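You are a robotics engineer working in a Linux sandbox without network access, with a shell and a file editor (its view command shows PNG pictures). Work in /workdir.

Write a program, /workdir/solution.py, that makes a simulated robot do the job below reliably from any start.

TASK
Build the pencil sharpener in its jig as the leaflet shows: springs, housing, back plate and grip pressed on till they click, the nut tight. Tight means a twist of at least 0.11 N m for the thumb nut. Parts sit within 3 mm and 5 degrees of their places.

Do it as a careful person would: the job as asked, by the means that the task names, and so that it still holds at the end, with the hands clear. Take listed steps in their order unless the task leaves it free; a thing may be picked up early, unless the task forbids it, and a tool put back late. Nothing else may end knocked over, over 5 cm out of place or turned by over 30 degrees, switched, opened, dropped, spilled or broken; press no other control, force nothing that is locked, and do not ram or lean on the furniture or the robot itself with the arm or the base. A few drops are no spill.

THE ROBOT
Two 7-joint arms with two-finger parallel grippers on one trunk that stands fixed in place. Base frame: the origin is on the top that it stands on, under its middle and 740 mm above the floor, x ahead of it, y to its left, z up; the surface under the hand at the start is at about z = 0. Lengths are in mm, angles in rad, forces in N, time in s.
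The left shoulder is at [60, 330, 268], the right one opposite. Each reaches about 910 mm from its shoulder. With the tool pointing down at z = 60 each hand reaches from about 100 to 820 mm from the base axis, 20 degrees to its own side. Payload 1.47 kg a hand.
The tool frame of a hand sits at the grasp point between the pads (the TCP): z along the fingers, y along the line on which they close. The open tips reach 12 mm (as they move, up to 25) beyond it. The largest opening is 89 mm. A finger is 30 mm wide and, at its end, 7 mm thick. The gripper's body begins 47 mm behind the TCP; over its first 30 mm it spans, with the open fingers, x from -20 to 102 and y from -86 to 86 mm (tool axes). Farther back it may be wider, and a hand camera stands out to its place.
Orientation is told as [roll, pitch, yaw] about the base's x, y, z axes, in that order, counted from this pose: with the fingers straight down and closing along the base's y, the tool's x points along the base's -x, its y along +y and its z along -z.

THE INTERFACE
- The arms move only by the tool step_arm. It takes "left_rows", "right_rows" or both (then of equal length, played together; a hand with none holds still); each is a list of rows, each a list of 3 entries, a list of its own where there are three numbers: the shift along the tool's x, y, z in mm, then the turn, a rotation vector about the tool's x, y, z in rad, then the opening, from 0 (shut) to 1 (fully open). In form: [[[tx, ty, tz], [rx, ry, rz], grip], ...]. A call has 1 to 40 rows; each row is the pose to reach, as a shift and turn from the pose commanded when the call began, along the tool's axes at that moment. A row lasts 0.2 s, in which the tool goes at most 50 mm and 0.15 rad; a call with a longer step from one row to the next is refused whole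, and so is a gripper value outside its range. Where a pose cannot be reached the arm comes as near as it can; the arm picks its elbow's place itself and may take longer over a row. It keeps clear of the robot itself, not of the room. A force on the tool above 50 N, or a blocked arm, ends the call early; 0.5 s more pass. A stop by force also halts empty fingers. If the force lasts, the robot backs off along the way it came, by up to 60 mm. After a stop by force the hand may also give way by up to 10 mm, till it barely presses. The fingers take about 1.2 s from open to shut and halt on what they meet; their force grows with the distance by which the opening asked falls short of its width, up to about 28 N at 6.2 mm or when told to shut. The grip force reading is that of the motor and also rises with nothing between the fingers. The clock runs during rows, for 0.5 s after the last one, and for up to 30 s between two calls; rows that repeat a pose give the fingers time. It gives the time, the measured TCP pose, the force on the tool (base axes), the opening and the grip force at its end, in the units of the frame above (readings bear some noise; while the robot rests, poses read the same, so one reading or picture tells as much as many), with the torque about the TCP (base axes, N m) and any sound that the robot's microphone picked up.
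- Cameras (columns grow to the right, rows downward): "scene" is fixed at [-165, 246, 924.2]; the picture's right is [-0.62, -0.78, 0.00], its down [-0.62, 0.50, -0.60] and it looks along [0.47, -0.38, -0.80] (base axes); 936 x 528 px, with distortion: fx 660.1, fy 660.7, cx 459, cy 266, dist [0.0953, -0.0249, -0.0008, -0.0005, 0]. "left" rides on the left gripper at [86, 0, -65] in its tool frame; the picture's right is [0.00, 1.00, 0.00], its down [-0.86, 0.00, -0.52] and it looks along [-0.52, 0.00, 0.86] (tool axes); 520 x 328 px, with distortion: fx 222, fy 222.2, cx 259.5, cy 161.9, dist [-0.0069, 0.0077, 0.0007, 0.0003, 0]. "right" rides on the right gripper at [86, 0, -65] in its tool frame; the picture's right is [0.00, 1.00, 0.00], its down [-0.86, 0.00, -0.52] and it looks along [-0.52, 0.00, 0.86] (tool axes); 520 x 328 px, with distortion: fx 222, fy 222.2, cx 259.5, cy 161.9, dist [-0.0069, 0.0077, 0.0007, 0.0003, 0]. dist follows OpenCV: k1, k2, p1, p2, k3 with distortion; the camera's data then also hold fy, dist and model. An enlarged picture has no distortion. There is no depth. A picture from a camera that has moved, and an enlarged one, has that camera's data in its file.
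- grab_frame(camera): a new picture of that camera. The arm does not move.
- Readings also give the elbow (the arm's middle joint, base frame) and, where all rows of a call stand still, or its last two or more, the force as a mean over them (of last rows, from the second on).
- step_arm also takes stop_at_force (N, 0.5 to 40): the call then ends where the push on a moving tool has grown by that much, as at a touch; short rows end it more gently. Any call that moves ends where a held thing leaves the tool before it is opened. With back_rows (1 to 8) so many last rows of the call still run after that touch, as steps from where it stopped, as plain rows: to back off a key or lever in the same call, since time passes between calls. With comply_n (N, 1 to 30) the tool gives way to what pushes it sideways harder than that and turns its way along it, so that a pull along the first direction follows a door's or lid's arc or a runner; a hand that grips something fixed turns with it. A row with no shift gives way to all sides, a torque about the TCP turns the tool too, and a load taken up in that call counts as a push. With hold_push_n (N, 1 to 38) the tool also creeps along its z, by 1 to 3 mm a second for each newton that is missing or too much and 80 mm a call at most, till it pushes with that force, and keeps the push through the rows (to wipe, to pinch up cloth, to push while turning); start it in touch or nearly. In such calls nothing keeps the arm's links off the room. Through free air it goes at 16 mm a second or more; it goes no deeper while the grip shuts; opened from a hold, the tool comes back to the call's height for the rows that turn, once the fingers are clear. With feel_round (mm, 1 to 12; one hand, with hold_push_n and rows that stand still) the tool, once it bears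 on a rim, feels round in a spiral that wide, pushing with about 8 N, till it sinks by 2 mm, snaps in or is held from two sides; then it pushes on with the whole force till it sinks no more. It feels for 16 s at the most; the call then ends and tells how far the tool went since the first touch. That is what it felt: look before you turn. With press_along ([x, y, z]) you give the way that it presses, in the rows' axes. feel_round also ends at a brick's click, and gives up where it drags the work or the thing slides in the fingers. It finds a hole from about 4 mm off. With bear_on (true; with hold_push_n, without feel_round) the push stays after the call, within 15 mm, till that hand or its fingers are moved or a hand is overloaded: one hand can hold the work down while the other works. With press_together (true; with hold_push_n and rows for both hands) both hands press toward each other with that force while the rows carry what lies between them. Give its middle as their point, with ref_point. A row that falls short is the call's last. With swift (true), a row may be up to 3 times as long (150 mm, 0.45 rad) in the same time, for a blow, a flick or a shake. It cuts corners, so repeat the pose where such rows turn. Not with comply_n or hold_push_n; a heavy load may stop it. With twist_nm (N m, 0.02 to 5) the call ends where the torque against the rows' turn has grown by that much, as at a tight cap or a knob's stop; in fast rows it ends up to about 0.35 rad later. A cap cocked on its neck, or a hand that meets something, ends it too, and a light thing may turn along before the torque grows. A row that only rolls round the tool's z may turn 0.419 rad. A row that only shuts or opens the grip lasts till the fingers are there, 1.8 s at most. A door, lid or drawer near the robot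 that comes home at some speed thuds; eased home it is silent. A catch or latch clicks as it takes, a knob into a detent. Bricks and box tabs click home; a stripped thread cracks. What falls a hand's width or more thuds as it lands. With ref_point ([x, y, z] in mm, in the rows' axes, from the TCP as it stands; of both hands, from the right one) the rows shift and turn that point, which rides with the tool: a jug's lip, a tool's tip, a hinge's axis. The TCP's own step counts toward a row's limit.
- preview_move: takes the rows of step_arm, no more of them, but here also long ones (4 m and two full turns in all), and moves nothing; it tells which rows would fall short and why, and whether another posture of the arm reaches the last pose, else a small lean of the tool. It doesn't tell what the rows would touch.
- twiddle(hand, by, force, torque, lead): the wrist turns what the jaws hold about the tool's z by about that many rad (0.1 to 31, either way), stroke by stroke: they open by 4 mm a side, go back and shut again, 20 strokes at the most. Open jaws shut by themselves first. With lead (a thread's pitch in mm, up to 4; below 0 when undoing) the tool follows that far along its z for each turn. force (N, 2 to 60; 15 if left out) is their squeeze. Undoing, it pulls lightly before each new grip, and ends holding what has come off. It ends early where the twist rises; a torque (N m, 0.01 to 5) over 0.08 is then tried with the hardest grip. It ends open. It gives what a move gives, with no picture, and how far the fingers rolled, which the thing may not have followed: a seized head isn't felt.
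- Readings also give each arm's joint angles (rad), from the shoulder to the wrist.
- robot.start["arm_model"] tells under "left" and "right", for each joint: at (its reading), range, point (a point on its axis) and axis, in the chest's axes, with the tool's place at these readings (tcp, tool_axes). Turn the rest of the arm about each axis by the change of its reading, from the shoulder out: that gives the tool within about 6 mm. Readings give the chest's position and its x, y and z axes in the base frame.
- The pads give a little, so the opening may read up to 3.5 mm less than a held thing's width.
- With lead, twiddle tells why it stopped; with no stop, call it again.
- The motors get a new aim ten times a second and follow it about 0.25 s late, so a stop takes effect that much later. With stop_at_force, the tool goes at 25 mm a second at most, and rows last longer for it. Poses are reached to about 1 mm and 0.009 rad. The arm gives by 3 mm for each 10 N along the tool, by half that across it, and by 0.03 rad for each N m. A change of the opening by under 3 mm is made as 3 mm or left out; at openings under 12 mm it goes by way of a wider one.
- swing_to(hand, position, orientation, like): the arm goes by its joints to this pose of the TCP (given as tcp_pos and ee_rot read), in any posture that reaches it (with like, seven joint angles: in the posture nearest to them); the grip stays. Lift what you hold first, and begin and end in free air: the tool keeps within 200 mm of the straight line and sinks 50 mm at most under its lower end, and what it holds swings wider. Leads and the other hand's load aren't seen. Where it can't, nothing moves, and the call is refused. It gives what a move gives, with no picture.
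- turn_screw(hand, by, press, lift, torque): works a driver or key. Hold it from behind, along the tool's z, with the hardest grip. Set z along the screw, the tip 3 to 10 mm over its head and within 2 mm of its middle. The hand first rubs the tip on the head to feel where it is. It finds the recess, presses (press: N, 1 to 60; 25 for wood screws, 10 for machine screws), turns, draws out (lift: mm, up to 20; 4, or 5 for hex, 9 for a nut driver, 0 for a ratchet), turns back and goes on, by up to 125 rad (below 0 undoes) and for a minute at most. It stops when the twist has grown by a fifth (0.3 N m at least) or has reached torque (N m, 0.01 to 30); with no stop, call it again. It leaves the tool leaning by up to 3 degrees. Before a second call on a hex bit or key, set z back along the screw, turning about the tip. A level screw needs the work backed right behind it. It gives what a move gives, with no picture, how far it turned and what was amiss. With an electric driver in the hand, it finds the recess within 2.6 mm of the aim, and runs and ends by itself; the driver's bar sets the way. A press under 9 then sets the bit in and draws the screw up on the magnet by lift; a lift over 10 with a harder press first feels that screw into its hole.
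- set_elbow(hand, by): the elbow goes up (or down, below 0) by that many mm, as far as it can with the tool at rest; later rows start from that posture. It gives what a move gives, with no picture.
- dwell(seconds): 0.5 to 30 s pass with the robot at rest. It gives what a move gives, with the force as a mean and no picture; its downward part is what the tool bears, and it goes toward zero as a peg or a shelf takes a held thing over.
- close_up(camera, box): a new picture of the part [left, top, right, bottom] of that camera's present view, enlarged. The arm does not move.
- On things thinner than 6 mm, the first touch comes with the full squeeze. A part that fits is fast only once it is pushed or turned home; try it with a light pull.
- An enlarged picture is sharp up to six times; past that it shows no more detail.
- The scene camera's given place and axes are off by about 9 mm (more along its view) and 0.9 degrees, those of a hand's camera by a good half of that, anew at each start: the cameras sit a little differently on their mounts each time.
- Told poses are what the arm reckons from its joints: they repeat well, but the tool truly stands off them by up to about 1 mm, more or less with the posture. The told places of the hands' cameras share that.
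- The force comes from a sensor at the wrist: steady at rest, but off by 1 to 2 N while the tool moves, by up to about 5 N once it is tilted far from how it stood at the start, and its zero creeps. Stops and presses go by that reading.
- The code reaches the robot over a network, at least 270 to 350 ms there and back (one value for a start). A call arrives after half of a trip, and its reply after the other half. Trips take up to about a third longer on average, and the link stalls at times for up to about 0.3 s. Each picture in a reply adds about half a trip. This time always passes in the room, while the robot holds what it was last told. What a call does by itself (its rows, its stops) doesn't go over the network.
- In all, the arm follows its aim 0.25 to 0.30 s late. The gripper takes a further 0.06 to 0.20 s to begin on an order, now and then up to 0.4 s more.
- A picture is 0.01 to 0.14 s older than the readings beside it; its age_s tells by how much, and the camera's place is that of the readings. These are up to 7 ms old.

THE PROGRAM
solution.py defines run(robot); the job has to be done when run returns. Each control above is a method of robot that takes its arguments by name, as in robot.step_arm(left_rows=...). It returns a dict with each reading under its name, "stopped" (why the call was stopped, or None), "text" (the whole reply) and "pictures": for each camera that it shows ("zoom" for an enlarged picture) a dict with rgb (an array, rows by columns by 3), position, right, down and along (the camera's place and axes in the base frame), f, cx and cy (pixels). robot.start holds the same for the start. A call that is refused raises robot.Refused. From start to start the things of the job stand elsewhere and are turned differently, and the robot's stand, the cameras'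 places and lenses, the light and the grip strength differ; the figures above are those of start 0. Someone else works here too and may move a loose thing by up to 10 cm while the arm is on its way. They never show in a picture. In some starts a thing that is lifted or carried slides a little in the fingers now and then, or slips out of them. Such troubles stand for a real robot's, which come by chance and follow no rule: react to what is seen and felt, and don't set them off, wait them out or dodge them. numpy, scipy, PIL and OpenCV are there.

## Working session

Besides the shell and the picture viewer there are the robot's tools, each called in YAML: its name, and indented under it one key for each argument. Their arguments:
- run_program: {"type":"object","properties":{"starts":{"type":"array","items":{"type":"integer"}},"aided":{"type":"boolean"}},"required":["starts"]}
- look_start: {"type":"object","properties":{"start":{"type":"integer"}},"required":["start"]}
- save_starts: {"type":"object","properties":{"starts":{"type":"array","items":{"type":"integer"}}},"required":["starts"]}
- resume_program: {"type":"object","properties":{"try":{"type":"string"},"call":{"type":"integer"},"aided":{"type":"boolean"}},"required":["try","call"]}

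Start 0 reads:
time_s: 0.0
left_tcp_pos: [462.0, 32.8, 267.5]
left_ee_rot: [0.0, 0.0, 0.0]
left_ft_force: [0.0, 0.0, 0.0]
left_ft_torque: [0.0, 0.0, 0.0]
left_grip_width: 88.8
left_gripper_force: 0.0
left_joint angles: [0.403, 0.08, 0.243, 1.836, -0.021, 1.229, -2.491]
left_elbow: [123.1, 288.9, 556.1]
right_tcp_pos: [461.7, -444.6, 263.8]
right_ee_rot: [0.0, 0.0, -0.002]
right_ft_force: [0.0, 0.0, 0.0]
right_ft_torque: [0.0, 0.0, 0.0]
right_grip_width: 88.8
right_gripper_force: 0.0
right_joint angles: [-1.293, -0.333, 0.906, 2.136, 0.276, 1.227, 2.634]
right_elbow: [81.9, -256.0, 556.1]
chest position: [-0.0, -0.0, 268.0]
chest axes: [[1.0, -0.0004, 0.0], [0.0004, 1.0, 0.0], [0.0, 0.0, 1.0]]
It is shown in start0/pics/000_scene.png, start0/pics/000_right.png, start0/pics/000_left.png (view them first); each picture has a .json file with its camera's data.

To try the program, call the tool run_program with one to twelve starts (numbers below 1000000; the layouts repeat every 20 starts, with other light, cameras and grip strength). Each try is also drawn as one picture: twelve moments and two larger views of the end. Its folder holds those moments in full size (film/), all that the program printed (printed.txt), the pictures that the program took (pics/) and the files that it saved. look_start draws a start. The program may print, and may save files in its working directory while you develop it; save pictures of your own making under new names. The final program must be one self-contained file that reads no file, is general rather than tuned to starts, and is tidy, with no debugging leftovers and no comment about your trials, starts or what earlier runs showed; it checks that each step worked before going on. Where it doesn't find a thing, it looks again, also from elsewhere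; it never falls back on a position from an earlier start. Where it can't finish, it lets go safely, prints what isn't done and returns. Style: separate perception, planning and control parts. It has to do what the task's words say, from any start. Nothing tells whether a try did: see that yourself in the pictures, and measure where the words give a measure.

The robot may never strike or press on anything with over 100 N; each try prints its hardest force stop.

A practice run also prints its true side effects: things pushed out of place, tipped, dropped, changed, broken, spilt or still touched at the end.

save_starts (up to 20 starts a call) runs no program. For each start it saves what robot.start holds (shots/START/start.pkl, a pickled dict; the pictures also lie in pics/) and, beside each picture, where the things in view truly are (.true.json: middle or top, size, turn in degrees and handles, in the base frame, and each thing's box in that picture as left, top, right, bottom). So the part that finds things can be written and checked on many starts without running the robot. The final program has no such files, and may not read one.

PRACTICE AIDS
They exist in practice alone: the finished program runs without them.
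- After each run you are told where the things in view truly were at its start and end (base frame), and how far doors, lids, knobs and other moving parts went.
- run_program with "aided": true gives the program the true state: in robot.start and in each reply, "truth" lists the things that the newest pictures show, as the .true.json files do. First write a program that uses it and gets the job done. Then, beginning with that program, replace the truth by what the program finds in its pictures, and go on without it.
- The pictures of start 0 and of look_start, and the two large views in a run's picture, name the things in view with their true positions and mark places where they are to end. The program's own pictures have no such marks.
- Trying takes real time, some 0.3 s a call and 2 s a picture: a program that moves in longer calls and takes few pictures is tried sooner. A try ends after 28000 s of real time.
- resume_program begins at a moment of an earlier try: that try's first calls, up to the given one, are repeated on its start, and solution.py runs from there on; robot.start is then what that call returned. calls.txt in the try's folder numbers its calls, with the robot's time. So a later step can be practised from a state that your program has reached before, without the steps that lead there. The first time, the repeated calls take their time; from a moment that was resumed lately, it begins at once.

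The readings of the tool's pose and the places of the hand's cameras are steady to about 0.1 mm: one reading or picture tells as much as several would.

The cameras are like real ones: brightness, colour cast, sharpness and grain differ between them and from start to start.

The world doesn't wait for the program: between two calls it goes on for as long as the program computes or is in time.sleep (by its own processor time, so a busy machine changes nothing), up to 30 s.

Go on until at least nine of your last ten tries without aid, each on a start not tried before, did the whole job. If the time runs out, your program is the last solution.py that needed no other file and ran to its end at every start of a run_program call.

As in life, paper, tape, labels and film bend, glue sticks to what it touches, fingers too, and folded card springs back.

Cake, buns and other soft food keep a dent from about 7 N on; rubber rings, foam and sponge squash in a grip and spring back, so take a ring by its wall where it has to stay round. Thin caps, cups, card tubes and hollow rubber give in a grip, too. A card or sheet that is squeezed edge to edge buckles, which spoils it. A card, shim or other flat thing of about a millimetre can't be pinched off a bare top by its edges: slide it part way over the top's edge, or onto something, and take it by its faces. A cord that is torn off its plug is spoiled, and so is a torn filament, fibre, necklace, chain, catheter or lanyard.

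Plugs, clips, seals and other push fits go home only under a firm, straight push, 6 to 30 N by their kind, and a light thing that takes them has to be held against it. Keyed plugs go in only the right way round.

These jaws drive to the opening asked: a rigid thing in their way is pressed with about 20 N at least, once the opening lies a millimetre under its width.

```bash
cd /workdir; ls -laR . | head -50; cat start0/pics/*.json; nproc; free -g
```

```text
.:
total 16
drwxr-xr-x  4 agent agent 4096 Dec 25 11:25 .
drwxr-xr-x 22 root  root  4096 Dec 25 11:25 ..
drwxr-xr-x  2 agent agent 4096 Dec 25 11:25 pics
drwxr-xr-x  3 agent agent 4096 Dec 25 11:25 start0

./pics:
total 8
drwxr-xr-x 2 agent agent 4096 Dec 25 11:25 .
drwxr-xr-x 4 agent agent 4096 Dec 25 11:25 ..

./start0:
total 12
drwxr-xr-x 3 agent agent 4096 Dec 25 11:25 .
drwxr-xr-x 4 agent agent 4096 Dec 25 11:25 ..
drwxr-xr-x 2 agent agent 4096 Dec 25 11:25 pics

./start0/pics:
total 1244
drwxr-xr-x 2 agent agent   4096 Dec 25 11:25 .
drwxr-xr-x 3 agent agent   4096 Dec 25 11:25 ..
-rw-r--r-- 1 agent agent    269 Jan  1  1970 000_left.json
-rw-r--r-- 1 agent agent 244709 Jan  1  1970 000_left.png
-rw-r--r-- 1 agent agent    270 Jan  1  1970 000_right.json
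-rw-r--r-- 1 agent agent 253249 Jan  1  1970 000_right.png
-rw-r--r-- 1 agent agent    276 Jan  1  1970 000_scene.json
-rw-r--r-- 1 agent agent 751125 Jan  1  1970 000_scene.png
{"position": [375.5, 32.3, 331.6], "right": [-0.0008, 1.0, 0.0001], "down": [0.8561, 0.0007, 0.5168], "along": [0.5168, 0.0005, -0.8561], "f": 222.0, "cx": 259.5, "cy": 161.9, "fy": 222.2, "dist": [-0.0069, 0.0077, 0.0007, 0.0003, 0], "model": "radial", "age_s": 0.085}{"position": [374.3, -444.4, 328.4], "right": [0.0003, 1.0, -0.0009], "down": [0.856, 0.0002, 0.5171], "along": [0.5171, -0.0008, -0.856], "f": 222.0, "cx": 259.5, "cy": 161.9, "fy": 222.2, "dist": [-0.0069, 0.0077, 0.0007, 0.0003, 0], "model": "radial", "age_s": 0.092}{"position": [-165.0, 246.0, 924.2], "right": [-0.6247, -0.7809, 0.0], "down": [-0.6228, 0.4982, -0.6032], "along": [0.471, -0.3768, -0.7976], "f": 660.1, "cx": 459.0, "cy": 266.0, "fy": 660.7, "dist": [0.0953, -0.0249, -0.0008, -0.0005, 0], "model": "radial", "age_s": 0.081}2
               total        used        free      shared  buff/cache   available
Mem:               3           0           3           0           0           3
Swap:              0           0           0
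```

View /workdir/start0/pics/000_scene.png

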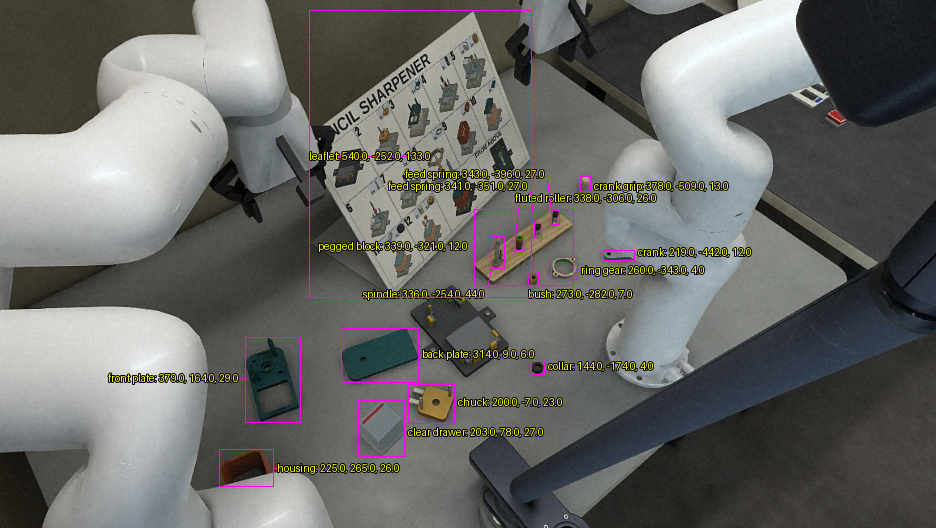

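View /workdir/start0/pics/000_right.png

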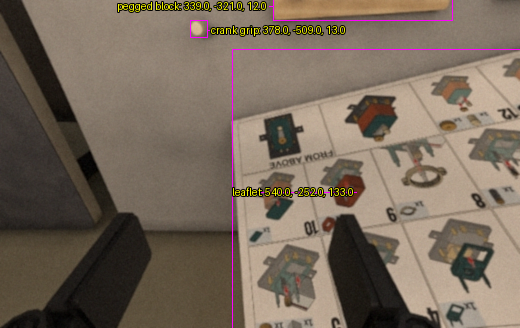

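View /workdir/start0/pics/000_left.png

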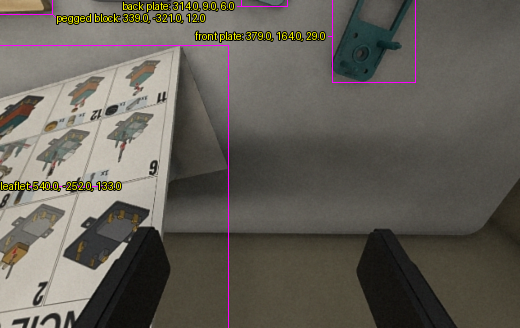

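save_starts:
  starts: [0,1,2,3,4,5,6,7,8,9,10,11,12,13,14,15,16,17,18,19]

```text
shots/0: start.pkl, pics/000_scene.true.json, pics/000_right.true.json, pics/000_left.true.json
shots/1: start.pkl, pics/000_scene.true.json, pics/000_right.true.json, pics/000_left.true.json
shots/2: start.pkl, pics/000_scene.true.json, pics/000_right.true.json, pics/000_left.true.json
shots/3: start.pkl, pics/000_scene.true.json, pics/000_right.true.json, pics/000_left.true.json
shots/4: start.pkl, pics/000_scene.true.json, pics/000_right.true.json, pics/000_left.true.json
shots/5: start.pkl, pics/000_scene.true.json, pics/000_right.true.json, pics/000_left.true.json
shots/6: start.pkl, pics/000_scene.true.json, pics/000_right.true.json, pics/000_left.true.json
shots/7: start.pkl, pics/000_scene.true.json, pics/000_right.true.json, pics/000_left.true.json
shots/8: start.pkl, pics/000_scene.true.json, pics/000_right.true.json, pics/000_left.true.json
shots/9: start.pkl, pics/000_scene.true.json, pics/000_right.true.json, pics/000_left.true.json
shots/10: start.pkl, pics/000_scene.true.json, pics/000_right.true.json, pics/000_left.true.json
shots/11: start.pkl, pics/000_scene.true.json, pics/000_right.true.json, pics/000_left.true.json
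shots/12: start.pkl, pics/000_scene.true.json, pics/000_right.true.json, pics/000_left.true.json
shots/13: start.pkl, pics/000_scene.true.json, pics/000_right.true.json, pics/000_left.true.json
shots/14: start.pkl, pics/000_scene.true.json, pics/000_right.true.json, pics/000_left.true.json
shots/15: start.pkl, pics/000_scene.true.json, pics/000_right.true.json, pics/000_left.true.json
shots/16: start.pkl, pics/000_scene.true.json, pics/000_right.true.json, pics/000_left.true.json
shots/17: start.pkl, pics/000_scene.true.json, pics/000_right.true.json, pics/000_left.true.json
shots/18: start.pkl, pics/000_scene.true.json, pics/000_right.true.json, pics/000_left.true.json
shots/19: start.pkl, pics/000_scene.true.json, pics/000_right.true.json, pics/000_left.true.json
```

```bash
cd /workdir; ls -la shots/0 shots/0/pics; cat shots/0/pics/000_scene.true.json; echo; python3 -c "
import pickle
d=pickle.load(open('shots/0/start.pkl','rb'))
for k,v in d.items():
    if k=='pictures':
        for c,p in v.items(): print(c,{a:(b if a!='rgb' else b.shape) for a,b in p.items()})
    else: print(k,':',v)
"; python3 --version; pip list 2>/dev/null
```

```text
shots/0:
total 2468
drwxr-xr-x  3 agent agent    4096 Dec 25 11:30 .
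drwxr-xr-x 22 agent agent    4096 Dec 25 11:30 ..
drwxr-xr-x  2 agent agent    4096 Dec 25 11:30 pics
-rw-r--r--  1 agent agent 2510941 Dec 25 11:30 start.pkl

shots/0/pics:
total 1288
drwxr-xr-x 2 agent agent   4096 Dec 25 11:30 .
drwxr-xr-x 3 agent agent   4096 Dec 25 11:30 ..
-rw-r--r-- 1 agent agent    269 Jan  1  1970 000_left.json
-rw-r--r-- 1 agent agent 250811 Jan  1  1970 000_left.png
-rw-r--r-- 1 agent agent   2305 Jan  1  1970 000_left.true.json
-rw-r--r-- 1 agent agent    270 Jan  1  1970 000_right.json
-rw-r--r-- 1 agent agent 260946 Jan  1  1970 000_right.png
-rw-r--r-- 1 agent agent   2280 Jan  1  1970 000_right.true.json
-rw-r--r-- 1 agent agent    276 Jan  1  1970 000_scene.json
-rw-r--r-- 1 agent agent 767902 Jan  1  1970 000_scene.png
-rw-r--r-- 1 agent agent   2661 Jan  1  1970 000_scene.true.json
{"time_s": 0.0, "things": [{"name": "chuck", "centre": [200.0, -7.0, 23.0], "size": [46.0, 63.0, 46.0], "yaw": -58.0, "tilt": 0, "foot_top_z": [0.0, 46.0], "box": [408, 384, 454, 423]}, {"name": "front plate", "centre": [379.0, 164.0, 29.0], "size": [58.0, 112.0, 58.0], "yaw": -106.0, "tilt": 0, "foot_top_z": [0.0, 58.0], "box": [245, 337, 300, 422]}, {"name": "bush", "centre": [273.0, -282.0, 7.0], "size": [16.0, 16.0, 14.0], "yaw": -95.0, "tilt": 0, "foot_top_z": [0.0, 14.0], "box": [528, 273, 538, 285]}, {"name": "spindle", "centre": [336.0, -254.0, 44.0], "size": [23.0, 16.0, 84.0], "yaw": -87.0, "tilt": 0, "foot_top_z": [2.0, 86.0], "box": [491, 236, 504, 268]}, {"name": "fluted roller", "centre": [338.0, -306.0, 26.0], "size": [12.0, 12.0, 28.0], "yaw": -87.0, "tilt": 0, "foot_top_z": [12.0, 40.0], "box": [515, 235, 523, 250]}, {"name": "ring gear", "centre": [260.0, -343.0, 4.0], "size": [56.0, 42.0, 8.0], "yaw": -83.0, "tilt": 0, "foot_top_z": [0.0,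 8.0], "box": [551, 257, 577, 279]}, {"name": "clear drawer", "centre": [203.0, 78.0, 27.0], "size": [46.0, 42.0, 54.0], "yaw": -80.0, "tilt": 0, "foot_top_z": [0.0, 54.0], "box": [358, 400, 404, 456]}, {"name": "collar", "centre": [144.0, -174.0, 4.0], "size": [18.0, 18.0, 8.0], "yaw": -107.0, "tilt": 0, "foot_top_z": [0.0, 8.0], "box": [531, 361, 544, 374]}, {"name": "crank", "centre": [219.0, -442.0, 12.0], "size": [61.0, 18.0, 24.0], "yaw": -128.0, "tilt": 0, "foot_top_z": [0.0, 24.0], "box": [603, 250, 634, 260]}, {"name": "feed spring", "centre": [341.0, -351.0, 27.0], "size": [11.0, 11.0, 29.0], "yaw": -87.0, "tilt": 0, "foot_top_z": [12.0, 41.0], "box": [534, 223, 541, 237]}, {"name": "feed spring", "centre": [343.0, -396.0, 27.0], "size": [11.0, 11.0, 29.0], "yaw": -87.0, "tilt": 0, "foot_top_z": [12.0, 41.0], "box": [551, 210, 559, 224]}, {"name": "housing", "centre": [225.0, 265.0, 26.0], "size": [58.0, 112.0, 52.0], "yaw": -102.0, "tilt": 0, "foot_top_z": [0.0, 52.0], "box": [219, 449, 273, 486]}, {"name": "back plate", "centre": [314.0, 9.0, 6.0], "size": [58.0, 112.0, 11.0], "yaw": -16.0, "tilt": 0, "foot_top_z": [0.0, 11.0], "box": [341, 328, 418, 382]}, {"name": "crank grip", "centre": [378.0, -509.0, 13.0], "size": [17.0, 17.0, 25.0], "yaw": -99.0, "tilt": 0, "foot_top_z": [0.0, 25.0], "box": [580, 176, 590, 191]}, {"name": "leaflet", "centre": [540.0, -252.0, 133.0], "size": [420.0, 193.0, 265.0], "yaw": -76.0, "tilt": 0, "foot_top_z": [0.0, 265.0], "box": [309, 10, 531, 297]}, {"name": "pegged block", "centre": [339.0, -321.0, 12.0], "size": [200.0, 50.0, 24.0], "yaw": -87.0, "tilt": 0, "foot_top_z": [0.0, 24.0], "box": [474, 209, 573, 285]}]}
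stopped : None
text : time_s: 0.0
left_tcp_pos: [462.0, 32.8, 267.5]
left_ee_rot: [0.0, 0.0, 0.0]
left_ft_force: [0.0, 0.0, 0.0]
left_ft_torque: [0.0, 0.0, 0.0]
left_grip_width: 88.8
left_gripper_force: 0.0
left_joint angles: [0.403, 0.08, 0.243, 1.836, -0.021, 1.229, -2.491]
left_elbow: [123.1, 288.9, 556.1]
right_tcp_pos: [461.7, -444.6, 263.8]
right_ee_rot: [0.0, 0.0, -0.002]
right_ft_force: [0.0, 0.0, 0.0]
right_ft_torque: [0.0, 0.0, 0.0]
right_grip_width: 88.8
right_gripper_force: 0.0
right_joint angles: [-1.293, -0.333, 0.906, 2.136, 0.276, 1.227, 2.634]
right_elbow: [81.9, -256.0, 556.1]
chest position: [-0.0, -0.0, 268.0]
chest axes: [[1.0, -0.0004, 0.0], [0.0004, 1.0, 0.0], [0.0, 0.0, 1.0]]
time_s : 0.0
left_tcp_pos : [462.0, 32.8, 267.5]
left_ee_rot : [0.0, 0.0, 0.0]
left_ft_force : [0.0, 0.0, 0.0]
left_ft_torque : [0.0, 0.0, 0.0]
left_grip_width : 88.8
left_gripper_force : 0.0
left_joint angles : [0.403, 0.08, 0.243, 1.836, -0.021, 1.229, -2.491]
left_elbow : [123.1, 288.9, 556.1]
right_tcp_pos : [461.7, -444.6, 263.8]
right_ee_rot : [0.0, 0.0, -0.002]
right_ft_force : [0.0, 0.0, 0.0]
right_ft_torque : [0.0, 0.0, 0.0]
right_grip_width : 88.8
right_gripper_force : 0.0
right_joint angles : [-1.293, -0.333, 0.906, 2.136, 0.276, 1.227, 2.634]
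right_elbow : [81.9, -256.0, 556.1]
chest position : [-0.0, -0.0, 268.0]
chest axes : [[1.0, -0.0004, 0.0], [0.0004, 1.0, 0.0], [0.0, 0.0, 1.0]]
scene {'position': array([-165. ,  246. ,  924.2]), 'right': array([-0.6247, -0.7809,  0.    ]), 'down': array([-0.6228,  0.4982, -0.6032]), 'along': array([ 0.471 , -0.3768, -0.7976]), 'f': 660.1, 'cx': 459.0, 'cy': 266.0, 'fy': 660.7, 'dist': array([ 0.0953, -0.0249, -0.0008, -0.0005,  0.    ]), 'model': 'radial', 'age_s': 0.081, 'rgb': (528, 936, 3)}
right {'position': array([ 374.3, -444.4,  328.4]), 'right': array([ 3.e-04,  1.e+00, -9.e-04]), 'down': array([8.560e-01, 2.000e-04, 5.171e-01]), 'along': array([ 5.171e-01, -8.000e-04, -8.560e-01]), 'f': 222.0, 'cx': 259.5, 'cy': 161.9, 'fy': 222.2, 'dist': array([-0.0069,  0.0077,  0.0007,  0.0003,  0.    ]), 'model': 'radial', 'age_s': 0.092, 'rgb': (328, 520, 3)}
left {'position': array([375.5,  32.3, 331.6]), 'right': array([-8.e-04,  1.e+00,  1.e-04]), 'down': array([8.561e-01, 7.000e-04, 5.168e-01]), 'along': array([ 5.168e-01,  5.000e-04, -8.561e-01]), 'f': 222.0, 'cx': 259.5, 'cy': 161.9, 'fy': 222.2, 'dist': array([-0.0069,  0.0077,  0.0007,  0.0003,  0.    ]), 'model': 'radial', 'age_s': 0.085, 'rgb': (328, 520, 3)}
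arm_model : {'left': {'at': [0.40247, 0.07959, 0.2433, 1.83556, -0.02025, 1.22854, -2.48971], 'range': [[-3.05433, 3.05433], [-2.02458, 2.05949], [-3.05433, 3.05433], [-0.05236, 3.15905], [-3.05433, 3.05433], [-1.65806, 3.10669], [-3.05433, 3.05433]], 'point': [[60.0, 330.0, 0.0], [60.0, 330.0, 0.0], [81.5, 320.9, 292.1], [123.2, 289.3, 288.1], [401.3, 79.1, 246.2], [401.3, 79.1, 246.2], [461.8, 32.9, 149.2]], 'axis': [[0.0, 0.0, -1.0], [0.3917, 0.9201, 0.0], [-0.0732, 0.0312, -0.9968], [0.6011, 0.7989, -0.0192], [-0.7489, 0.5715, 0.3354], [0.6066, 0.795, -0.0002], [0.0, 0.0002, 1.0]], 'slides': [False, False, False, False, False, False, False], 'tcp': [461.8, 32.9, -0.6], 'tool_axes': [[-1.0, 0.0, 0.0], [0.0, 1.0, -0.0002], [0.0, -0.0002, -1.0]]}, 'right': {'at': [-1.29311, -0.33318, 0.90583, 2.13628, 0.27629, 1.22732, 2.633], 'range': [[-3.05433, 3.05433], [-2.02458, 2.05949], [-3.05433, 3.05433], [-0.05236, 3.15905], [-3.05433, 3.05433], [-1.65806, 3.10669], [-3.05433, 3.05433]], 'point': [[60.0, -330.0, 0.0], [60.0, -330.0, 0.0], [33.7, -237.8, 276.9], [81.8, -256.0, 287.5], [395.6, -407.2, 242.6], [395.6, -407.2, 242.6], [462.0, -444.4, 145.7]], 'axis': [[0.0, 0.0, 1.0], [0.9617, 0.2742, 0.0], [-0.0897, 0.3145, 0.945], [0.3896, 0.8843, -0.2574], [0.822, -0.4599, -0.336], [0.4881, 0.8728, -0.0005], [0.0005, -0.0009, -1.0]], 'slides': [False, False, False, False, False, False, False], 'tcp': [462.0, -444.5, -4.1], 'tool_axes': [[-1.0, 0.0013, -0.0005], [0.0013, 1.0, -0.0009], [0.0005, -0.0009, -1.0]]}}
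Python 3.13.15
```

View /workdir/shots/0/pics/000_scene.png

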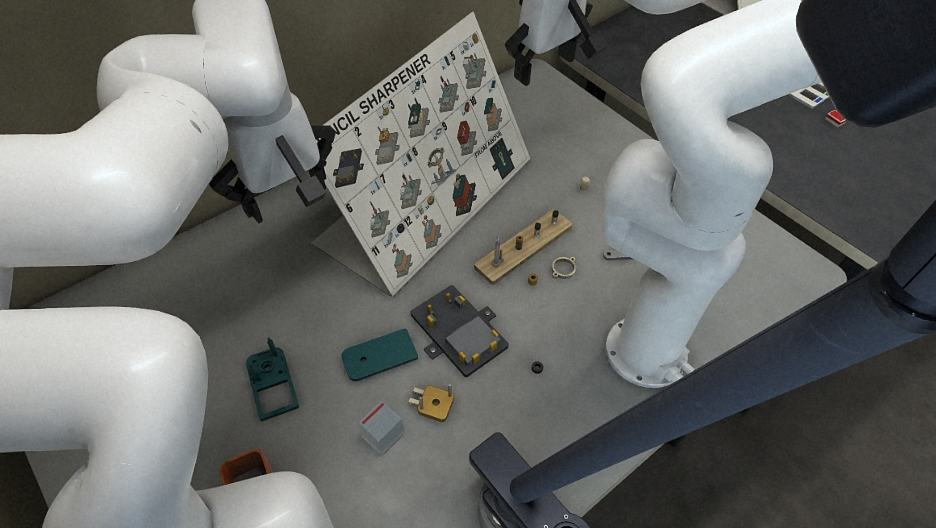

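```bash
cd /workdir; python3 -c "
import json,collections,pickle
D=collections.defaultdict(list)
for s in range(20):
    seen={}
    for c in ['scene','left','right']:
        for t in json.load(open(f'shots/{s}/pics/000_{c}.true.json'))['things']:
            seen[(t['name'],tuple(t['centre']))]=t
    for (n,_),t in seen.items(): D[n].append((s,t['centre'],t['yaw'],t['size'],t['tilt']))
for n,l in D.items():
    print(n,len(l),set(tuple(x[3]) for x in l),set(x[4] for x in l))
    print('   ',' '.join(f'{x[0]}:({x[1][0]:.0f},{x[1][1]:.0f},{x[2]:.0f})' for x in l))
for s in range(20):
    d=pickle.load(open(f'shots/{s}/start.pkl','rb'))
    print(s,d['left_tcp_pos'],d['right_tcp_pos'],d['left_ee_rot'],d['right_ee_rot'],d['chest position'],d['pictures']['scene']['position'],d['pictures']['scene']['f'],d['pictures']['left']['f'],d['pictures']['right']['f'],d['pictures']['left']['rgb'].shape)
"
python3 -c "
import cv2,numpy as np
ims=[cv2.resize(cv2.imread(f'/workdir/shots/{s}/pics/000_scene.png'),(624,352),interpolation=cv2.INTER_AREA) for s in range(1,13)]
cv2.imwrite('/workdir/pics/m1.png',np.vstack([np.hstack(ims[i*3:i*3+3]) for i in range(4)]))
print(cv2.__version__,np.__version__)
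"
```

```text
chuck 19 {(46.0, 63.0, 46.0)} {0}
    0:(200,-7,-58) 1:(134,-44,-127) 2:(138,-131,-72) 3:(252,318,-142) 4:(101,-163,-92) 5:(170,-14,-75) 6:(113,-67,-101) 7:(137,16,-72) 8:(169,-10,-91) 9:(125,-40,-82) 10:(225,-1,-95) 11:(144,-48,-103) 12:(95,-82,-69) 14:(129,-24,-82) 15:(134,-144,-78) 16:(123,-51,-91) 17:(221,2,-105) 18:(117,-83,-83) 19:(209,-3,-89)
front plate 20 {(58.0, 112.0, 58.0)} {0}
    0:(379,164,-106) 1:(280,174,-70) 2:(144,110,-92) 3:(505,284,-137) 4:(133,114,-102) 5:(240,166,-81) 6:(203,130,-94) 7:(135,215,-78) 8:(211,184,-73) 9:(188,111,-98) 10:(215,159,-104) 11:(179,194,-85) 12:(197,123,-73) 13:(363,146,-90) 14:(129,113,-96) 15:(150,137,-73) 16:(201,112,-98) 17:(291,199,-75) 18:(169,103,-83) 19:(226,152,-86)
bush 19 {(16.0, 16.0, 14.0)} {0}
    0:(273,-282,-95) 1:(162,-162,-114) 2:(138,-225,-92) 3:(144,262,-142) 5:(110,-104,-67) 6:(122,-236,-108) 7:(284,-141,-81) 8:(147,-149,-54) 9:(124,-271,-87) 10:(248,-220,-89) 11:(113,-161,-88) 12:(102,-201,-123) 13:(344,-243,-99) 14:(154,-90,-122) 15:(182,-279,-96) 16:(131,-281,-92) 17:(174,-197,-102) 18:(94,-225,-86) 19:(264,-261,-94)
spindle 20 {(23.0, 16.0, 84.0)} {0}
    0:(336,-254,-87) 1:(386,-283,-98) 2:(317,-342,-83) 3:(192,-9,-122) 4:(404,-233,-99) 5:(319,-236,-87) 6:(288,-339,-80) 7:(403,-212,-113) 8:(312,-240,-79) 9:(308,-315,-81) 10:(309,-230,-78) 11:(369,-310,-88) 12:(299,-312,-95) 13:(336,-340,-59) 14:(321,-275,-76) 15:(350,-306,-93) 16:(301,-321,-67) 17:(313,-256,-86) 18:(269,-304,-85) 19:(416,-287,-108)
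fluted roller 20 {(12.0, 12.0, 28.0)} {0}
    0:(338,-306,-87) 1:(379,-334,-98) 2:(323,-393,-83) 3:(164,-53,-122) 4:(396,-284,-99) 5:(322,-287,-87) 6:(297,-390,-80) 7:(383,-260,-113) 8:(321,-291,-79) 9:(316,-365,-81) 10:(320,-281,-78) 11:(370,-362,-88) 12:(294,-363,-95) 13:(362,-385,-59) 14:(333,-326,-76) 15:(348,-357,-93) 16:(321,-369,-67) 17:(317,-308,-86) 18:(274,-355,-85) 19:(400,-336,-108)
ring gear 19 {(56.0, 42.0, 8.0)} {0}
    0:(260,-343,-83) 1:(131,-224,-78) 2:(216,-411,-48) 3:(48,163,-94) 4:(290,-324,-40) 5:(139,-233,-63) 6:(161,-436,-80) 7:(71,-223,-74) 8:(137,-243,-51) 9:(167,-411,-40) 10:(167,-366,-48) 11:(292,-296,-87) 12:(148,-403,-55) 13:(230,-420,-30) 14:(118,-207,-47) 16:(182,-389,-69) 17:(209,-356,-34) 18:(166,-389,-96) 19:(292,-378,-48)
clear drawer 20 {(46.0, 42.0, 54.0)} {0}
    0:(203,78,-80) 1:(129,44,-103) 2:(125,-54,-68) 3:(296,243,-98) 4:(126,-38,-98) 5:(130,78,-120) 6:(114,17,-106) 7:(67,123,-119) 8:(173,70,-118) 9:(177,31,-91) 10:(143,-9,-100) 11:(226,-21,-108) 12:(189,-55,-88) 13:(238,-42,-96) 14:(208,-4,-102) 15:(139,-38,-105) 16:(223,-64,-96) 17:(139,50,-115) 18:(113,-5,-75) 19:(161,74,-79)
collar 20 {(18.0, 18.0, 8.0)} {0}
    0:(144,-174,-107) 1:(215,-284,-74) 2:(231,-295,-122) 3:(166,62,-124) 4:(187,-330,-91) 5:(219,-269,-74) 6:(214,-322,-88) 7:(222,-189,-129) 8:(253,-303,-107) 9:(193,-294,-94) 10:(214,-299,-70) 11:(157,-259,-93) 12:(135,-285,-92) 13:(201,-338,-74) 14:(231,-319,-68) 15:(145,-241,-78) 16:(230,-309,-112) 17:(228,-292,-85) 18:(151,-329,-110) 19:(136,-237,-102)
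crank 17 {(61.0, 18.0, 24.0)} {0}
    0:(219,-442,-128) 1:(256,-438,-128) 2:(134,-427,-70) 3:(-35,91,-103) 4:(111,-435,-124) 5:(184,-456,-79) 6:(72,-426,-117) 7:(250,-253,-117) 9:(211,-529,-89) 10:(227,-469,-98) 12:(208,-493,-87) 13:(121,-447,-124) 15:(282,-451,-89) 16:(76,-482,-71) 17:(113,-412,-87) 18:(175,-493,-74) 19:(159,-326,-73)
feed spring 40 {(11.0, 11.0, 29.0)} {0}
    0:(341,-351,-87) 0:(343,-396,-87) 1:(373,-378,-98) 1:(367,-423,-98) 2:(328,-438,-83) 2:(334,-482,-83) 3:(140,-91,-122) 3:(116,-129,-122) 4:(389,-328,-99) 4:(382,-373,-99) 5:(324,-332,-87) 5:(326,-377,-87) 6:(305,-434,-80) 6:(313,-479,-80) 7:(366,-301,-113) 7:(348,-343,-113) 8:(330,-335,-79) 8:(338,-379,-79) 9:(323,-410,-81) 9:(329,-454,-81) 10:(329,-325,-78) 10:(339,-369,-78) 11:(372,-407,-88) 11:(373,-452,-88) 12:(290,-408,-95) 12:(286,-453,-95) 13:(385,-423,-59) 13:(408,-462,-59) 14:(344,-369,-76) 14:(355,-413,-76) 15:(345,-402,-93) 15:(343,-447,-93) 16:(339,-410,-67) 16:(356,-452,-67) 17:(320,-353,-86) 17:(323,-398,-86) 18:(278,-400,-85) 18:(283,-445,-85) 19:(387,-378,-108) 19:(373,-421,-108)
housing 20 {(58.0, 112.0, 52.0)} {0}
    0:(225,265,-102) 1:(325,273,-81) 2:(348,213,-78) 3:(520,411,-150) 4:(319,247,-76) 5:(295,292,-114) 6:(233,226,-70) 7:(331,302,-78) 8:(278,280,-88) 9:(163,212,-104) 10:(350,270,-84) 11:(323,274,-99) 12:(297,240,-121) 13:(280,249,-110) 14:(268,279,-92) 15:(385,237,-55) 16:(218,226,-110) 17:(120,167,-69) 18:(156,220,-117) 19:(314,252,-84)
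back plate 20 {(58.0, 112.0, 11.0)} {0}
    0:(314,9,-16) 1:(305,37,-14) 2:(313,-18,1) 3:(413,197,-11) 4:(351,14,-24) 5:(308,32,14) 6:(278,4,-16) 7:(293,131,1) 8:(310,41,-3) 9:(283,-21,-21) 10:(341,82,-5) 11:(334,49,-25) 12:(320,-42,11) 13:(374,14,-23) 14:(304,63,-12) 15:(343,-23,-11) 16:(307,-37,-16) 17:(337,26,-7) 18:(261,-33,-8) 19:(344,21,21)
crank grip 19 {(17.0, 17.0, 25.0)} {0}
    0:(378,-509,-99) 1:(290,-355,-85) 2:(260,-486,-81) 3:(13,-145,-169) 4:(181,-537,-123) 6:(381,-509,-101) 7:(139,-388,-95) 8:(327,-499,-56) 9:(153,-578,-79) 10:(237,-351,-112) 11:(424,-428,-88) 12:(159,-502,-58) 13:(357,-573,-91) 14:(426,-454,-118) 15:(400,-526,-94) 16:(298,-527,-114) 17:(176,-455,-81) 18:(369,-539,-86) 19:(229,-465,-127)
leaflet 20 {(420.0, 193.0, 265.0)} {0}
    0:(540,-252,-76) 1:(586,-147,-81) 2:(521,-139,-89) 3:(535,36,-142) 4:(549,-62,-89) 5:(521,-139,-100) 6:(499,-226,-77) 7:(558,30,-90) 8:(524,-123,-84) 9:(516,-199,-81) 10:(530,-234,-100) 11:(568,-11,-77) 12:(489,-76,-95) 13:(580,-42,-80) 14:(528,-58,-98) 15:(541,-64,-81) 16:(534,-263,-87) 17:(545,-203,-107) 18:(462,-237,-101) 19:(510,-20,-90)
pegged block 9 {(200.0, 50.0, 24.0)} {0}
    0:(339,-321,-87) 1:(377,-349,-98) 4:(393,-299,-99) 5:(322,-302,-87) 7:(377,-273,-113) 8:(324,-305,-79) 11:(371,-377,-88) 14:(337,-340,-76) 15:(347,-372,-93)
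thumb nut 14 {(24.0, 24.0, 13.0)} {0}
    2:(223,-570,-74) 3:(-90,-119,-143) 4:(340,-441,-126) 5:(129,-393,-93) 6:(326,-542,-56) 9:(337,-526,-91) 10:(194,-546,-89) 12:(73,-432,-121) 13:(143,-521,-71) 14:(243,-503,-128) 16:(245,-581,-75) 17:(199,-522,-111) 18:(187,-567,-111) 19:(136,-413,-83)
0 [462.0, 32.8, 267.5] [461.7, -444.6, 263.8] [0.0, 0.0, 0.0] [0.0, 0.0, -0.002] [-0.0, -0.0, 268.0] [-165.   246.   924.2] 660.1 222.0 222.0 (328, 520, 3)
1 [459.1, -58.7, 223.9] [438.4, -456.9, 311.3] [0.0, 0.0, 0.0] [0.0, 0.0, 0.0] [0.1, 0.1, 267.9] [  23.3  -57.7 1072. ] 515.1 222.0 222.0 (328, 520, 3)
2 [507.1, -8.7, 267.1] [68.3, -730.3, 343.8] [0.002, -0.001, 0.0] [0.0, 0.0, 0.0] [-0.0, 0.1, 268.1] [-231.2  247.1  939.8] 676.7 222.0 222.0 (328, 520, 3)
3 [363.0, 527.4, 328.6] [511.8, 33.8, 256.5] [-0.002, 0.002, 0.0] [0.0, 0.0, -0.002] [0.0, -0.0, 268.0] [-525.1  -57.7  663.8] 559.8 222.0 222.0 (328, 520, 3)
4 [458.0, -66.1, 251.2] [400.4, -500.4, 319.0] [0.0, 0.0, -0.001] [0.0, 0.0, 0.0] [0.0, -0.2, 267.9] [ -732.8 -1318.6   980.2] 695.5 222.0 222.0 (328, 520, 3)
5 [462.3, 16.1, 292.2] [415.5, -361.4, 323.9] [0.0, 0.0, 0.0] [0.0, 0.0, 0.0] [0.1, -0.1, 267.9] [-158.3  366.5  920.5] 559.0 222.0 222.0 (328, 520, 3)
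6 [389.4, -42.5, 294.5] [68.0, -730.3, 325.8] [-0.001, 0.0, 0.0] [0.0, 0.0, 0.0] [0.0, -0.1, 268.2] [-208.5  320.4  907.9] 680.2 222.0 222.0 (328, 520, 3)
7 [377.8, 102.0, 335.0] [449.5, -306.4, 257.6] [0.0, 0.0, -0.002] [0.0, 0.0, 0.0] [0.1, -0.1, 267.9] [  25.7  -67.  1090.7] 481.0 222.0 222.0 (328, 520, 3)
8 [462.6, -1.5, 336.2] [411.2, -454.4, 352.5] [0.0, 0.0, 0.0] [0.0, 0.0, 0.0] [0.2, -0.0, 268.0] [-124.9   25.4 1013.7] 695.5 222.0 222.0 (328, 520, 3)
9 [388.7, -52.4, 310.5] [68.8, -730.1, 323.3] [0.0, 0.002, -0.002] [0.0, 0.0, 0.0] [-0.0, 0.1, 267.9] [-131.2  253.6  952.4] 583.5 222.0 222.0 (328, 520, 3)
10 [390.0, 35.2, 300.8] [125.7, -725.4, 273.5] [0.0, 0.0, 0.0] [0.0, 0.0, 0.0] [0.2, 0.1, 268.0] [-190.   332.9  963.8] 695.5 222.0 222.0 (328, 520, 3)
11 [463.0, -2.8, 246.2] [346.8, -479.3, 353.7] [0.0, 0.0, 0.0] [0.0, 0.002, -0.003] [0.1, 0.0, 268.0] [-116.4   30.  1031. ] 695.5 222.0 222.0 (328, 520, 3)
12 [459.8, -53.5, 223.6] [68.1, -730.3, 331.0] [0.002, 0.0, -0.002] [0.0, 0.0, 0.0] [-0.0, 0.0, 268.0] [-88.3   3.2 779.2] 309.1 222.0 222.0 (328, 520, 3)
13 [388.6, -50.4, 326.4] [68.3, -730.4, 253.1] [-0.004, -0.002, 0.002] [0.0, 0.0, 0.0] [0.0, -0.1, 268.2] [ 130.  -846.6  940.8] 634.4 222.0 222.0 (328, 520, 3)
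14 [389.4, -38.1, 303.3] [420.4, -483.7, 248.9] [0.0, 0.0, -0.002] [0.0, 0.0, 0.0] [-0.2, 0.1, 268.1] [-4.0000e-01 -6.4800e+01  1.0733e+03] 695.5 222.0 222.0 (328, 520, 3)
15 [460.1, -50.0, 223.3] [360.7, -530.0, 320.3] [0.002, 0.002, 0.0] [0.0, 0.0, 0.0] [0.0, -0.1, 267.8] [ -97.7  118.6 1064.2] 615.7 222.0 222.0 (328, 520, 3)
16 [463.0, -6.9, 308.9] [68.2, -730.3, 288.0] [0.0, 0.0, 0.0] [0.0, 0.0, 0.0] [-0.1, -0.1, 267.8] [ -52.5  -94.5 1118.2] 570.8 222.0 222.0 (328, 520, 3)
17 [461.4, 38.9, 223.7] [229.1, -692.8, 297.9] [0.0, 0.0, 0.0] [0.0, 0.0, 0.0] [0.0, -0.1, 268.0] [  27.4  107.7 1054.7] 516.8 222.0 222.0 (328, 520, 3)
18 [462.6, -3.6, 303.8] [68.4, -730.2, 258.4] [0.0, 0.0, 0.0] [0.0, 0.0, 0.0] [0.0, -0.0, 267.9] [-122.4  289.9  936.6] 629.6 222.0 222.0 (328, 520, 3)
19 [462.5, -16.7, 283.9] [234.5, -690.4, 348.0] [0.0, 0.0, -0.001] [0.0, 0.0, 0.0] [-0.1, -0.0, 268.1] [ -39.4   43.2 1103.3] 586.8 222.0 222.0 (328, 520, 3)
4.12.0 2.3.5
```

View /workdir/pics/m1.png

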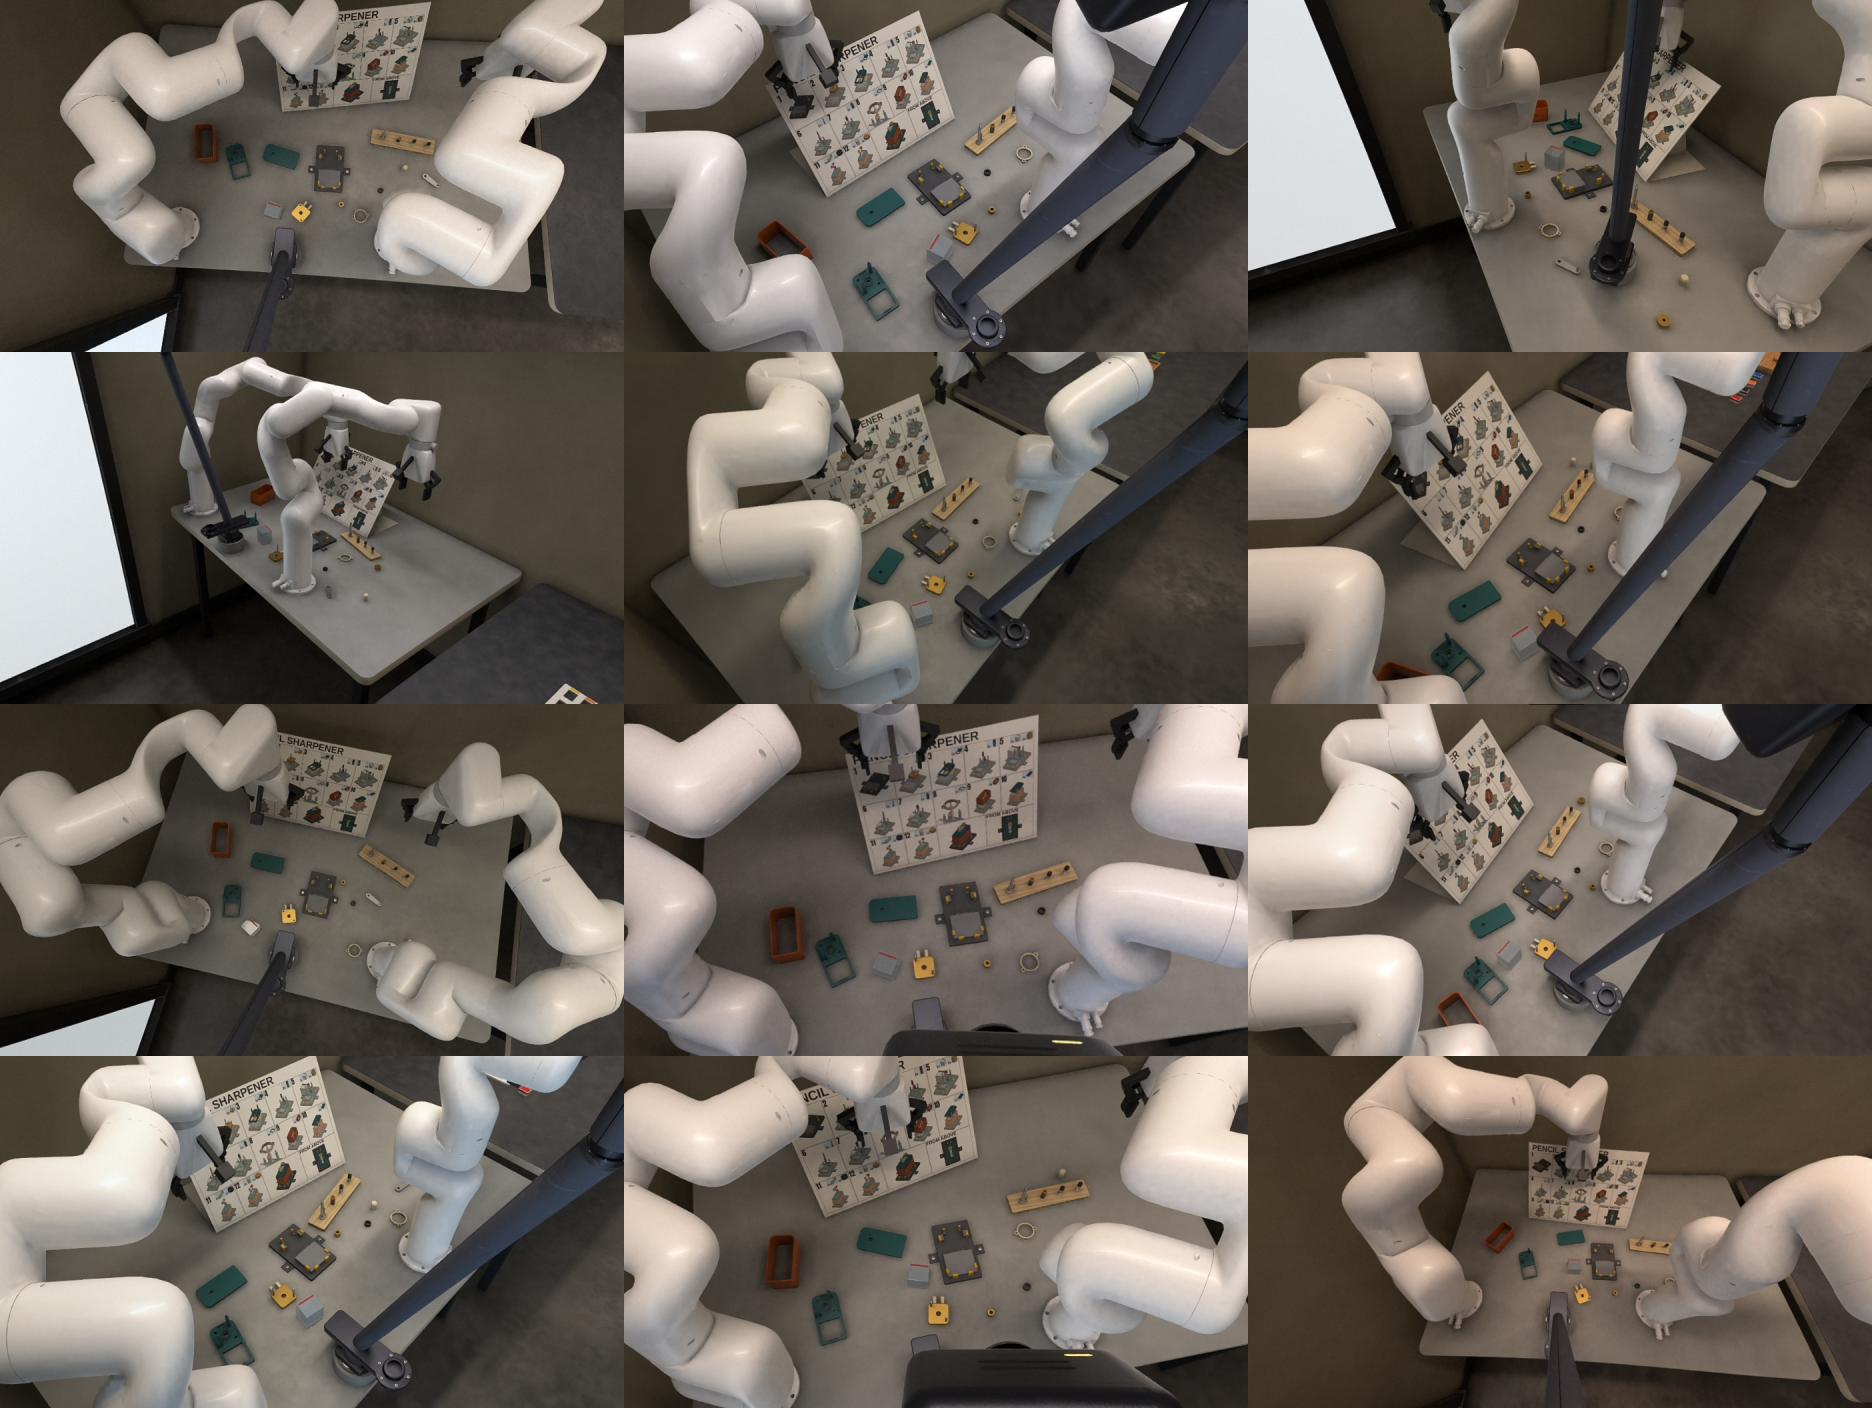

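```bash
cd /workdir; cat > solution.py <<'EOF'
import numpy as np, cv2, time
from scipy.spatial.transform import Rotation as Rot
R0=np.diag([-1.,1,-1])
def save(n,p): cv2.imwrite(n+'.png',p['rgb'][:,:,::-1])
def run(robot):
    print(robot.start.keys())
    print(robot.start.get('truth'))
    r=robot.close_up(camera='scene',box=[300,0,560,300]); print(r['text']); p=r['pictures']['zoom']; print({k:(v if k!='rgb' else v.shape) for k,v in p.items()})
    r=robot.close_up(camera='scene',box=[400,275,520,385]); p=r['pictures']['zoom']; print({k:(v if k!='rgb' else v.shape) for k,v in p.items()})
    r=robot.close_up(camera='right',box=[260,50,520,328]); p=r['pictures']['zoom']; print({k:(v if k!='rgb' else v.shape) for k,v in p.items()})
    r=robot.close_up(camera='right',box=[340,80,420,150]); p=r['pictures']['zoom']; print({k:(v if k!='rgb' else v.shape) for k,v in p.items()})
    r=robot.close_up(camera='right',box=[0,0,520,328]); p=r['pictures']['zoom']; print({k:(v if k!='rgb' else v.shape) for k,v in p.items()})
    r=robot.grab_frame(camera='right'); print(r.keys(), r['text'])
    r=robot.step_arm(right_rows=[[[0,0,-20],[0,0,0],1.0]]); print(r.keys(), r['text'], r['pictures'].keys())
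    print(r.get('truth'))
    r=robot.preview_move(right_rows=[[[200,0,0],[0,0,0],1.0]]); print(r)
    print([a for a in dir(robot) if not a.startswith('_')])
EOF
```

```text
(no output)
```

run_program:
  starts: [0]
  aided: true

```text
start 0: the program ran to its end; ended at 5 s after 8 calls; force stops 0; side effects: none; picture: runs/002_start0/film.png
truly, at the start (base frame, mm): chuck middle [200.0, -7.0, 23.0], turned -58.0 degrees; front plate middle [379.0, 164.0, 29.0], turned -106.0 degrees; bush middle [273.0, -282.0, 7.0], turned -95.0 degrees; spindle middle [336.0, -254.0, 44.0], turned -87.0 degrees; fluted roller middle [338.0, -306.0, 26.0], turned -87.0 degrees; ring gear middle [260.0, -343.0, 4.0], turned -83.0 degrees; clear drawer middle [203.0, 78.0, 27.0], turned -80.0 degrees; collar middle [144.0, -174.0, 4.0], turned -107.0 degrees; crank middle [219.0, -442.0, 12.0], turned -128.0 degrees; feed spring middle [341.0, -351.0, 27.0], turned -87.0 degrees; feed spring middle [343.0, -396.0, 27.0], turned -87.0 degrees; housing middle [225.0, 265.0, 26.0], turned -102.0 degrees; back plate middle [314.0, 9.0, 6.0], turned -16.0 degrees; crank grip middle [378.0, -509.0, 13.0], turned -99.0 degrees; leaflet middle [540.0, -252.0, 133.0], turned -76.0 degrees; pegged block middle [339.0, -321.0, 12.0], turned -87.0 degrees
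truly, at the end (base frame, mm): chuck middle [200.0, -7.0, 23.0], turned -58.0 degrees; front plate middle [379.0, 164.0, 29.0], turned -106.0 degrees; bush middle [273.0, -282.0, 7.0], turned -95.0 degrees; spindle middle [336.0, -254.0, 44.0], turned -87.0 degrees; fluted roller middle [338.0, -306.0, 26.0], turned -87.0 degrees; ring gear middle [260.0, -343.0, 4.0], turned -83.0 degrees; clear drawer middle [203.0, 78.0, 27.0], turned -80.0 degrees; collar middle [144.0, -174.0, 4.0], turned -107.0 degrees; crank middle [219.0, -442.0, 12.0], turned -128.0 degrees; feed spring middle [341.0, -351.0, 27.0], turned -87.0 degrees; feed spring middle [343.0, -396.0, 27.0], turned -87.0 degrees; housing middle [225.0, 265.0, 26.0], turned -102.0 degrees; back plate middle [314.0, 9.0, 6.0], turned -16.0 degrees; crank grip middle [378.0, -509.0, 13.0], turned -99.0 degrees; leaflet middle [540.0, -252.0, 133.0], turned -76.0 degrees; pegged block middle [339.0, -321.0, 12.0], turned -87.0 degrees
65.0], 'yaw': -76.0, 'tilt': 0, 'foot_top_z': [0.0, 265.0]}, {'name': 'pegged block', 'centre': [339.0, -321.0, 12.0], 'size': [200.0, 50.0, 24.0], 'yaw': -87.0, 'tilt': 0, 'foot_top_z': [0.0, 24.0]}]
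{'stopped': None, 'text': 'every row is in reach', 'every row is in reach': '', 'truth': [{'name': 'chuck', 'centre': [200.0, -7.0, 23.0], 'size': [46.0, 63.0, 46.0], 'yaw': -58.0, 'tilt': 0, 'foot_top_z': [0.0, 46.0]}, {'name': 'front plate', 'centre': [379.0, 164.0, 29.0], 'size': [58.0, 112.0, 58.0], 'yaw': -106.0, 'tilt': 0, 'foot_top_z': [0.0, 58.0]}, {'name': 'bush', 'centre': [273.0, -282.0, 7.0], 'size': [16.0, 16.0, 14.0], 'yaw': -95.0, 'tilt': 0, 'foot_top_z': [0.0, 14.0]}, {'name': 'spindle', 'centre': [336.0, -254.0, 44.0], 'size': [23.0, 16.0, 84.0], 'yaw': -87.0, 'tilt': 0, 'foot_top_z': [2.0, 86.0]}, {'name': 'fluted roller', 'centre': [338.0, -306.0, 26.0], 'size': [12.0, 12.0, 28.0], 'yaw': -87.0, 'tilt': 0, 'foot_top_z': [12.0, 40.0]}, {'name': 'ring gear', 'centre': [260.0, -343.0, 4.0], 'size': [56.0, 42.0, 8.0], 'yaw': -83.0, 'tilt': 0, 'foot_top_z': [0.0, 8.0]}, {'name': 'clear drawer', 'centre': [203.0, 78.0, 27.0], 'size': [46.0, 42.0, 54.0], 'yaw': -80.0, 'tilt': 0, 'foot_top_z': [0.0, 54.0]}, {'name': 'collar', 'centre': [144.0, -174.0, 4.0], 'size': [18.0, 18.0, 8.0], 'yaw': -107.0, 'tilt': 0, 'foot_top_z': [0.0, 8.0]}, {'name': 'crank', 'centre': [219.0, -442.0, 12.0], 'size': [61.0, 18.0, 24.0], 'yaw': -128.0, 'tilt': 0, 'foot_top_z': [0.0, 24.0]}, {'name': 'feed spring', 'centre': [341.0, -351.0, 27.0], 'size': [11.0, 11.0, 29.0], 'yaw': -87.0, 'tilt': 0, 'foot_top_z': [12.0, 41.0]}, {'name': 'feed spring', 'centre': [343.0, -396.0, 27.0], 'size': [11.0, 11.0, 29.0], 'yaw': -87.0, 'tilt': 0, 'foot_top_z': [12.0, 41.0]}, {'name': 'housing', 'centre': [225.0, 265.0, 26.0], 'size': [58.0, 112.0, 52.0], 'yaw': -102.0, 'tilt': 0, 'foot_top_z': [0.0, 52.0]}, {'name': 'back plate', 'centre': [314.0, 9.0, 6.0], 'size': [58.0, 112.0, 11.0], 'yaw': -16.0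, 'tilt': 0, 'foot_top_z': [0.0, 11.0]}, {'name': 'crank grip', 'centre': [378.0, -509.0, 13.0], 'size': [17.0, 17.0, 25.0], 'yaw': -99.0, 'tilt': 0, 'foot_top_z': [0.0, 25.0]}, {'name': 'leaflet', 'centre': [540.0, -252.0, 133.0], 'size': [420.0, 193.0, 265.0], 'yaw': -76.0, 'tilt': 0, 'foot_top_z': [0.0, 265.0]}, {'name': 'pegged block', 'centre': [339.0, -321.0, 12.0], 'size': [200.0, 50.0, 24.0], 'yaw': -87.0, 'tilt': 0, 'foot_top_z': [0.0, 24.0]}], 'pictures': {}}
['Refused', 'start']
```

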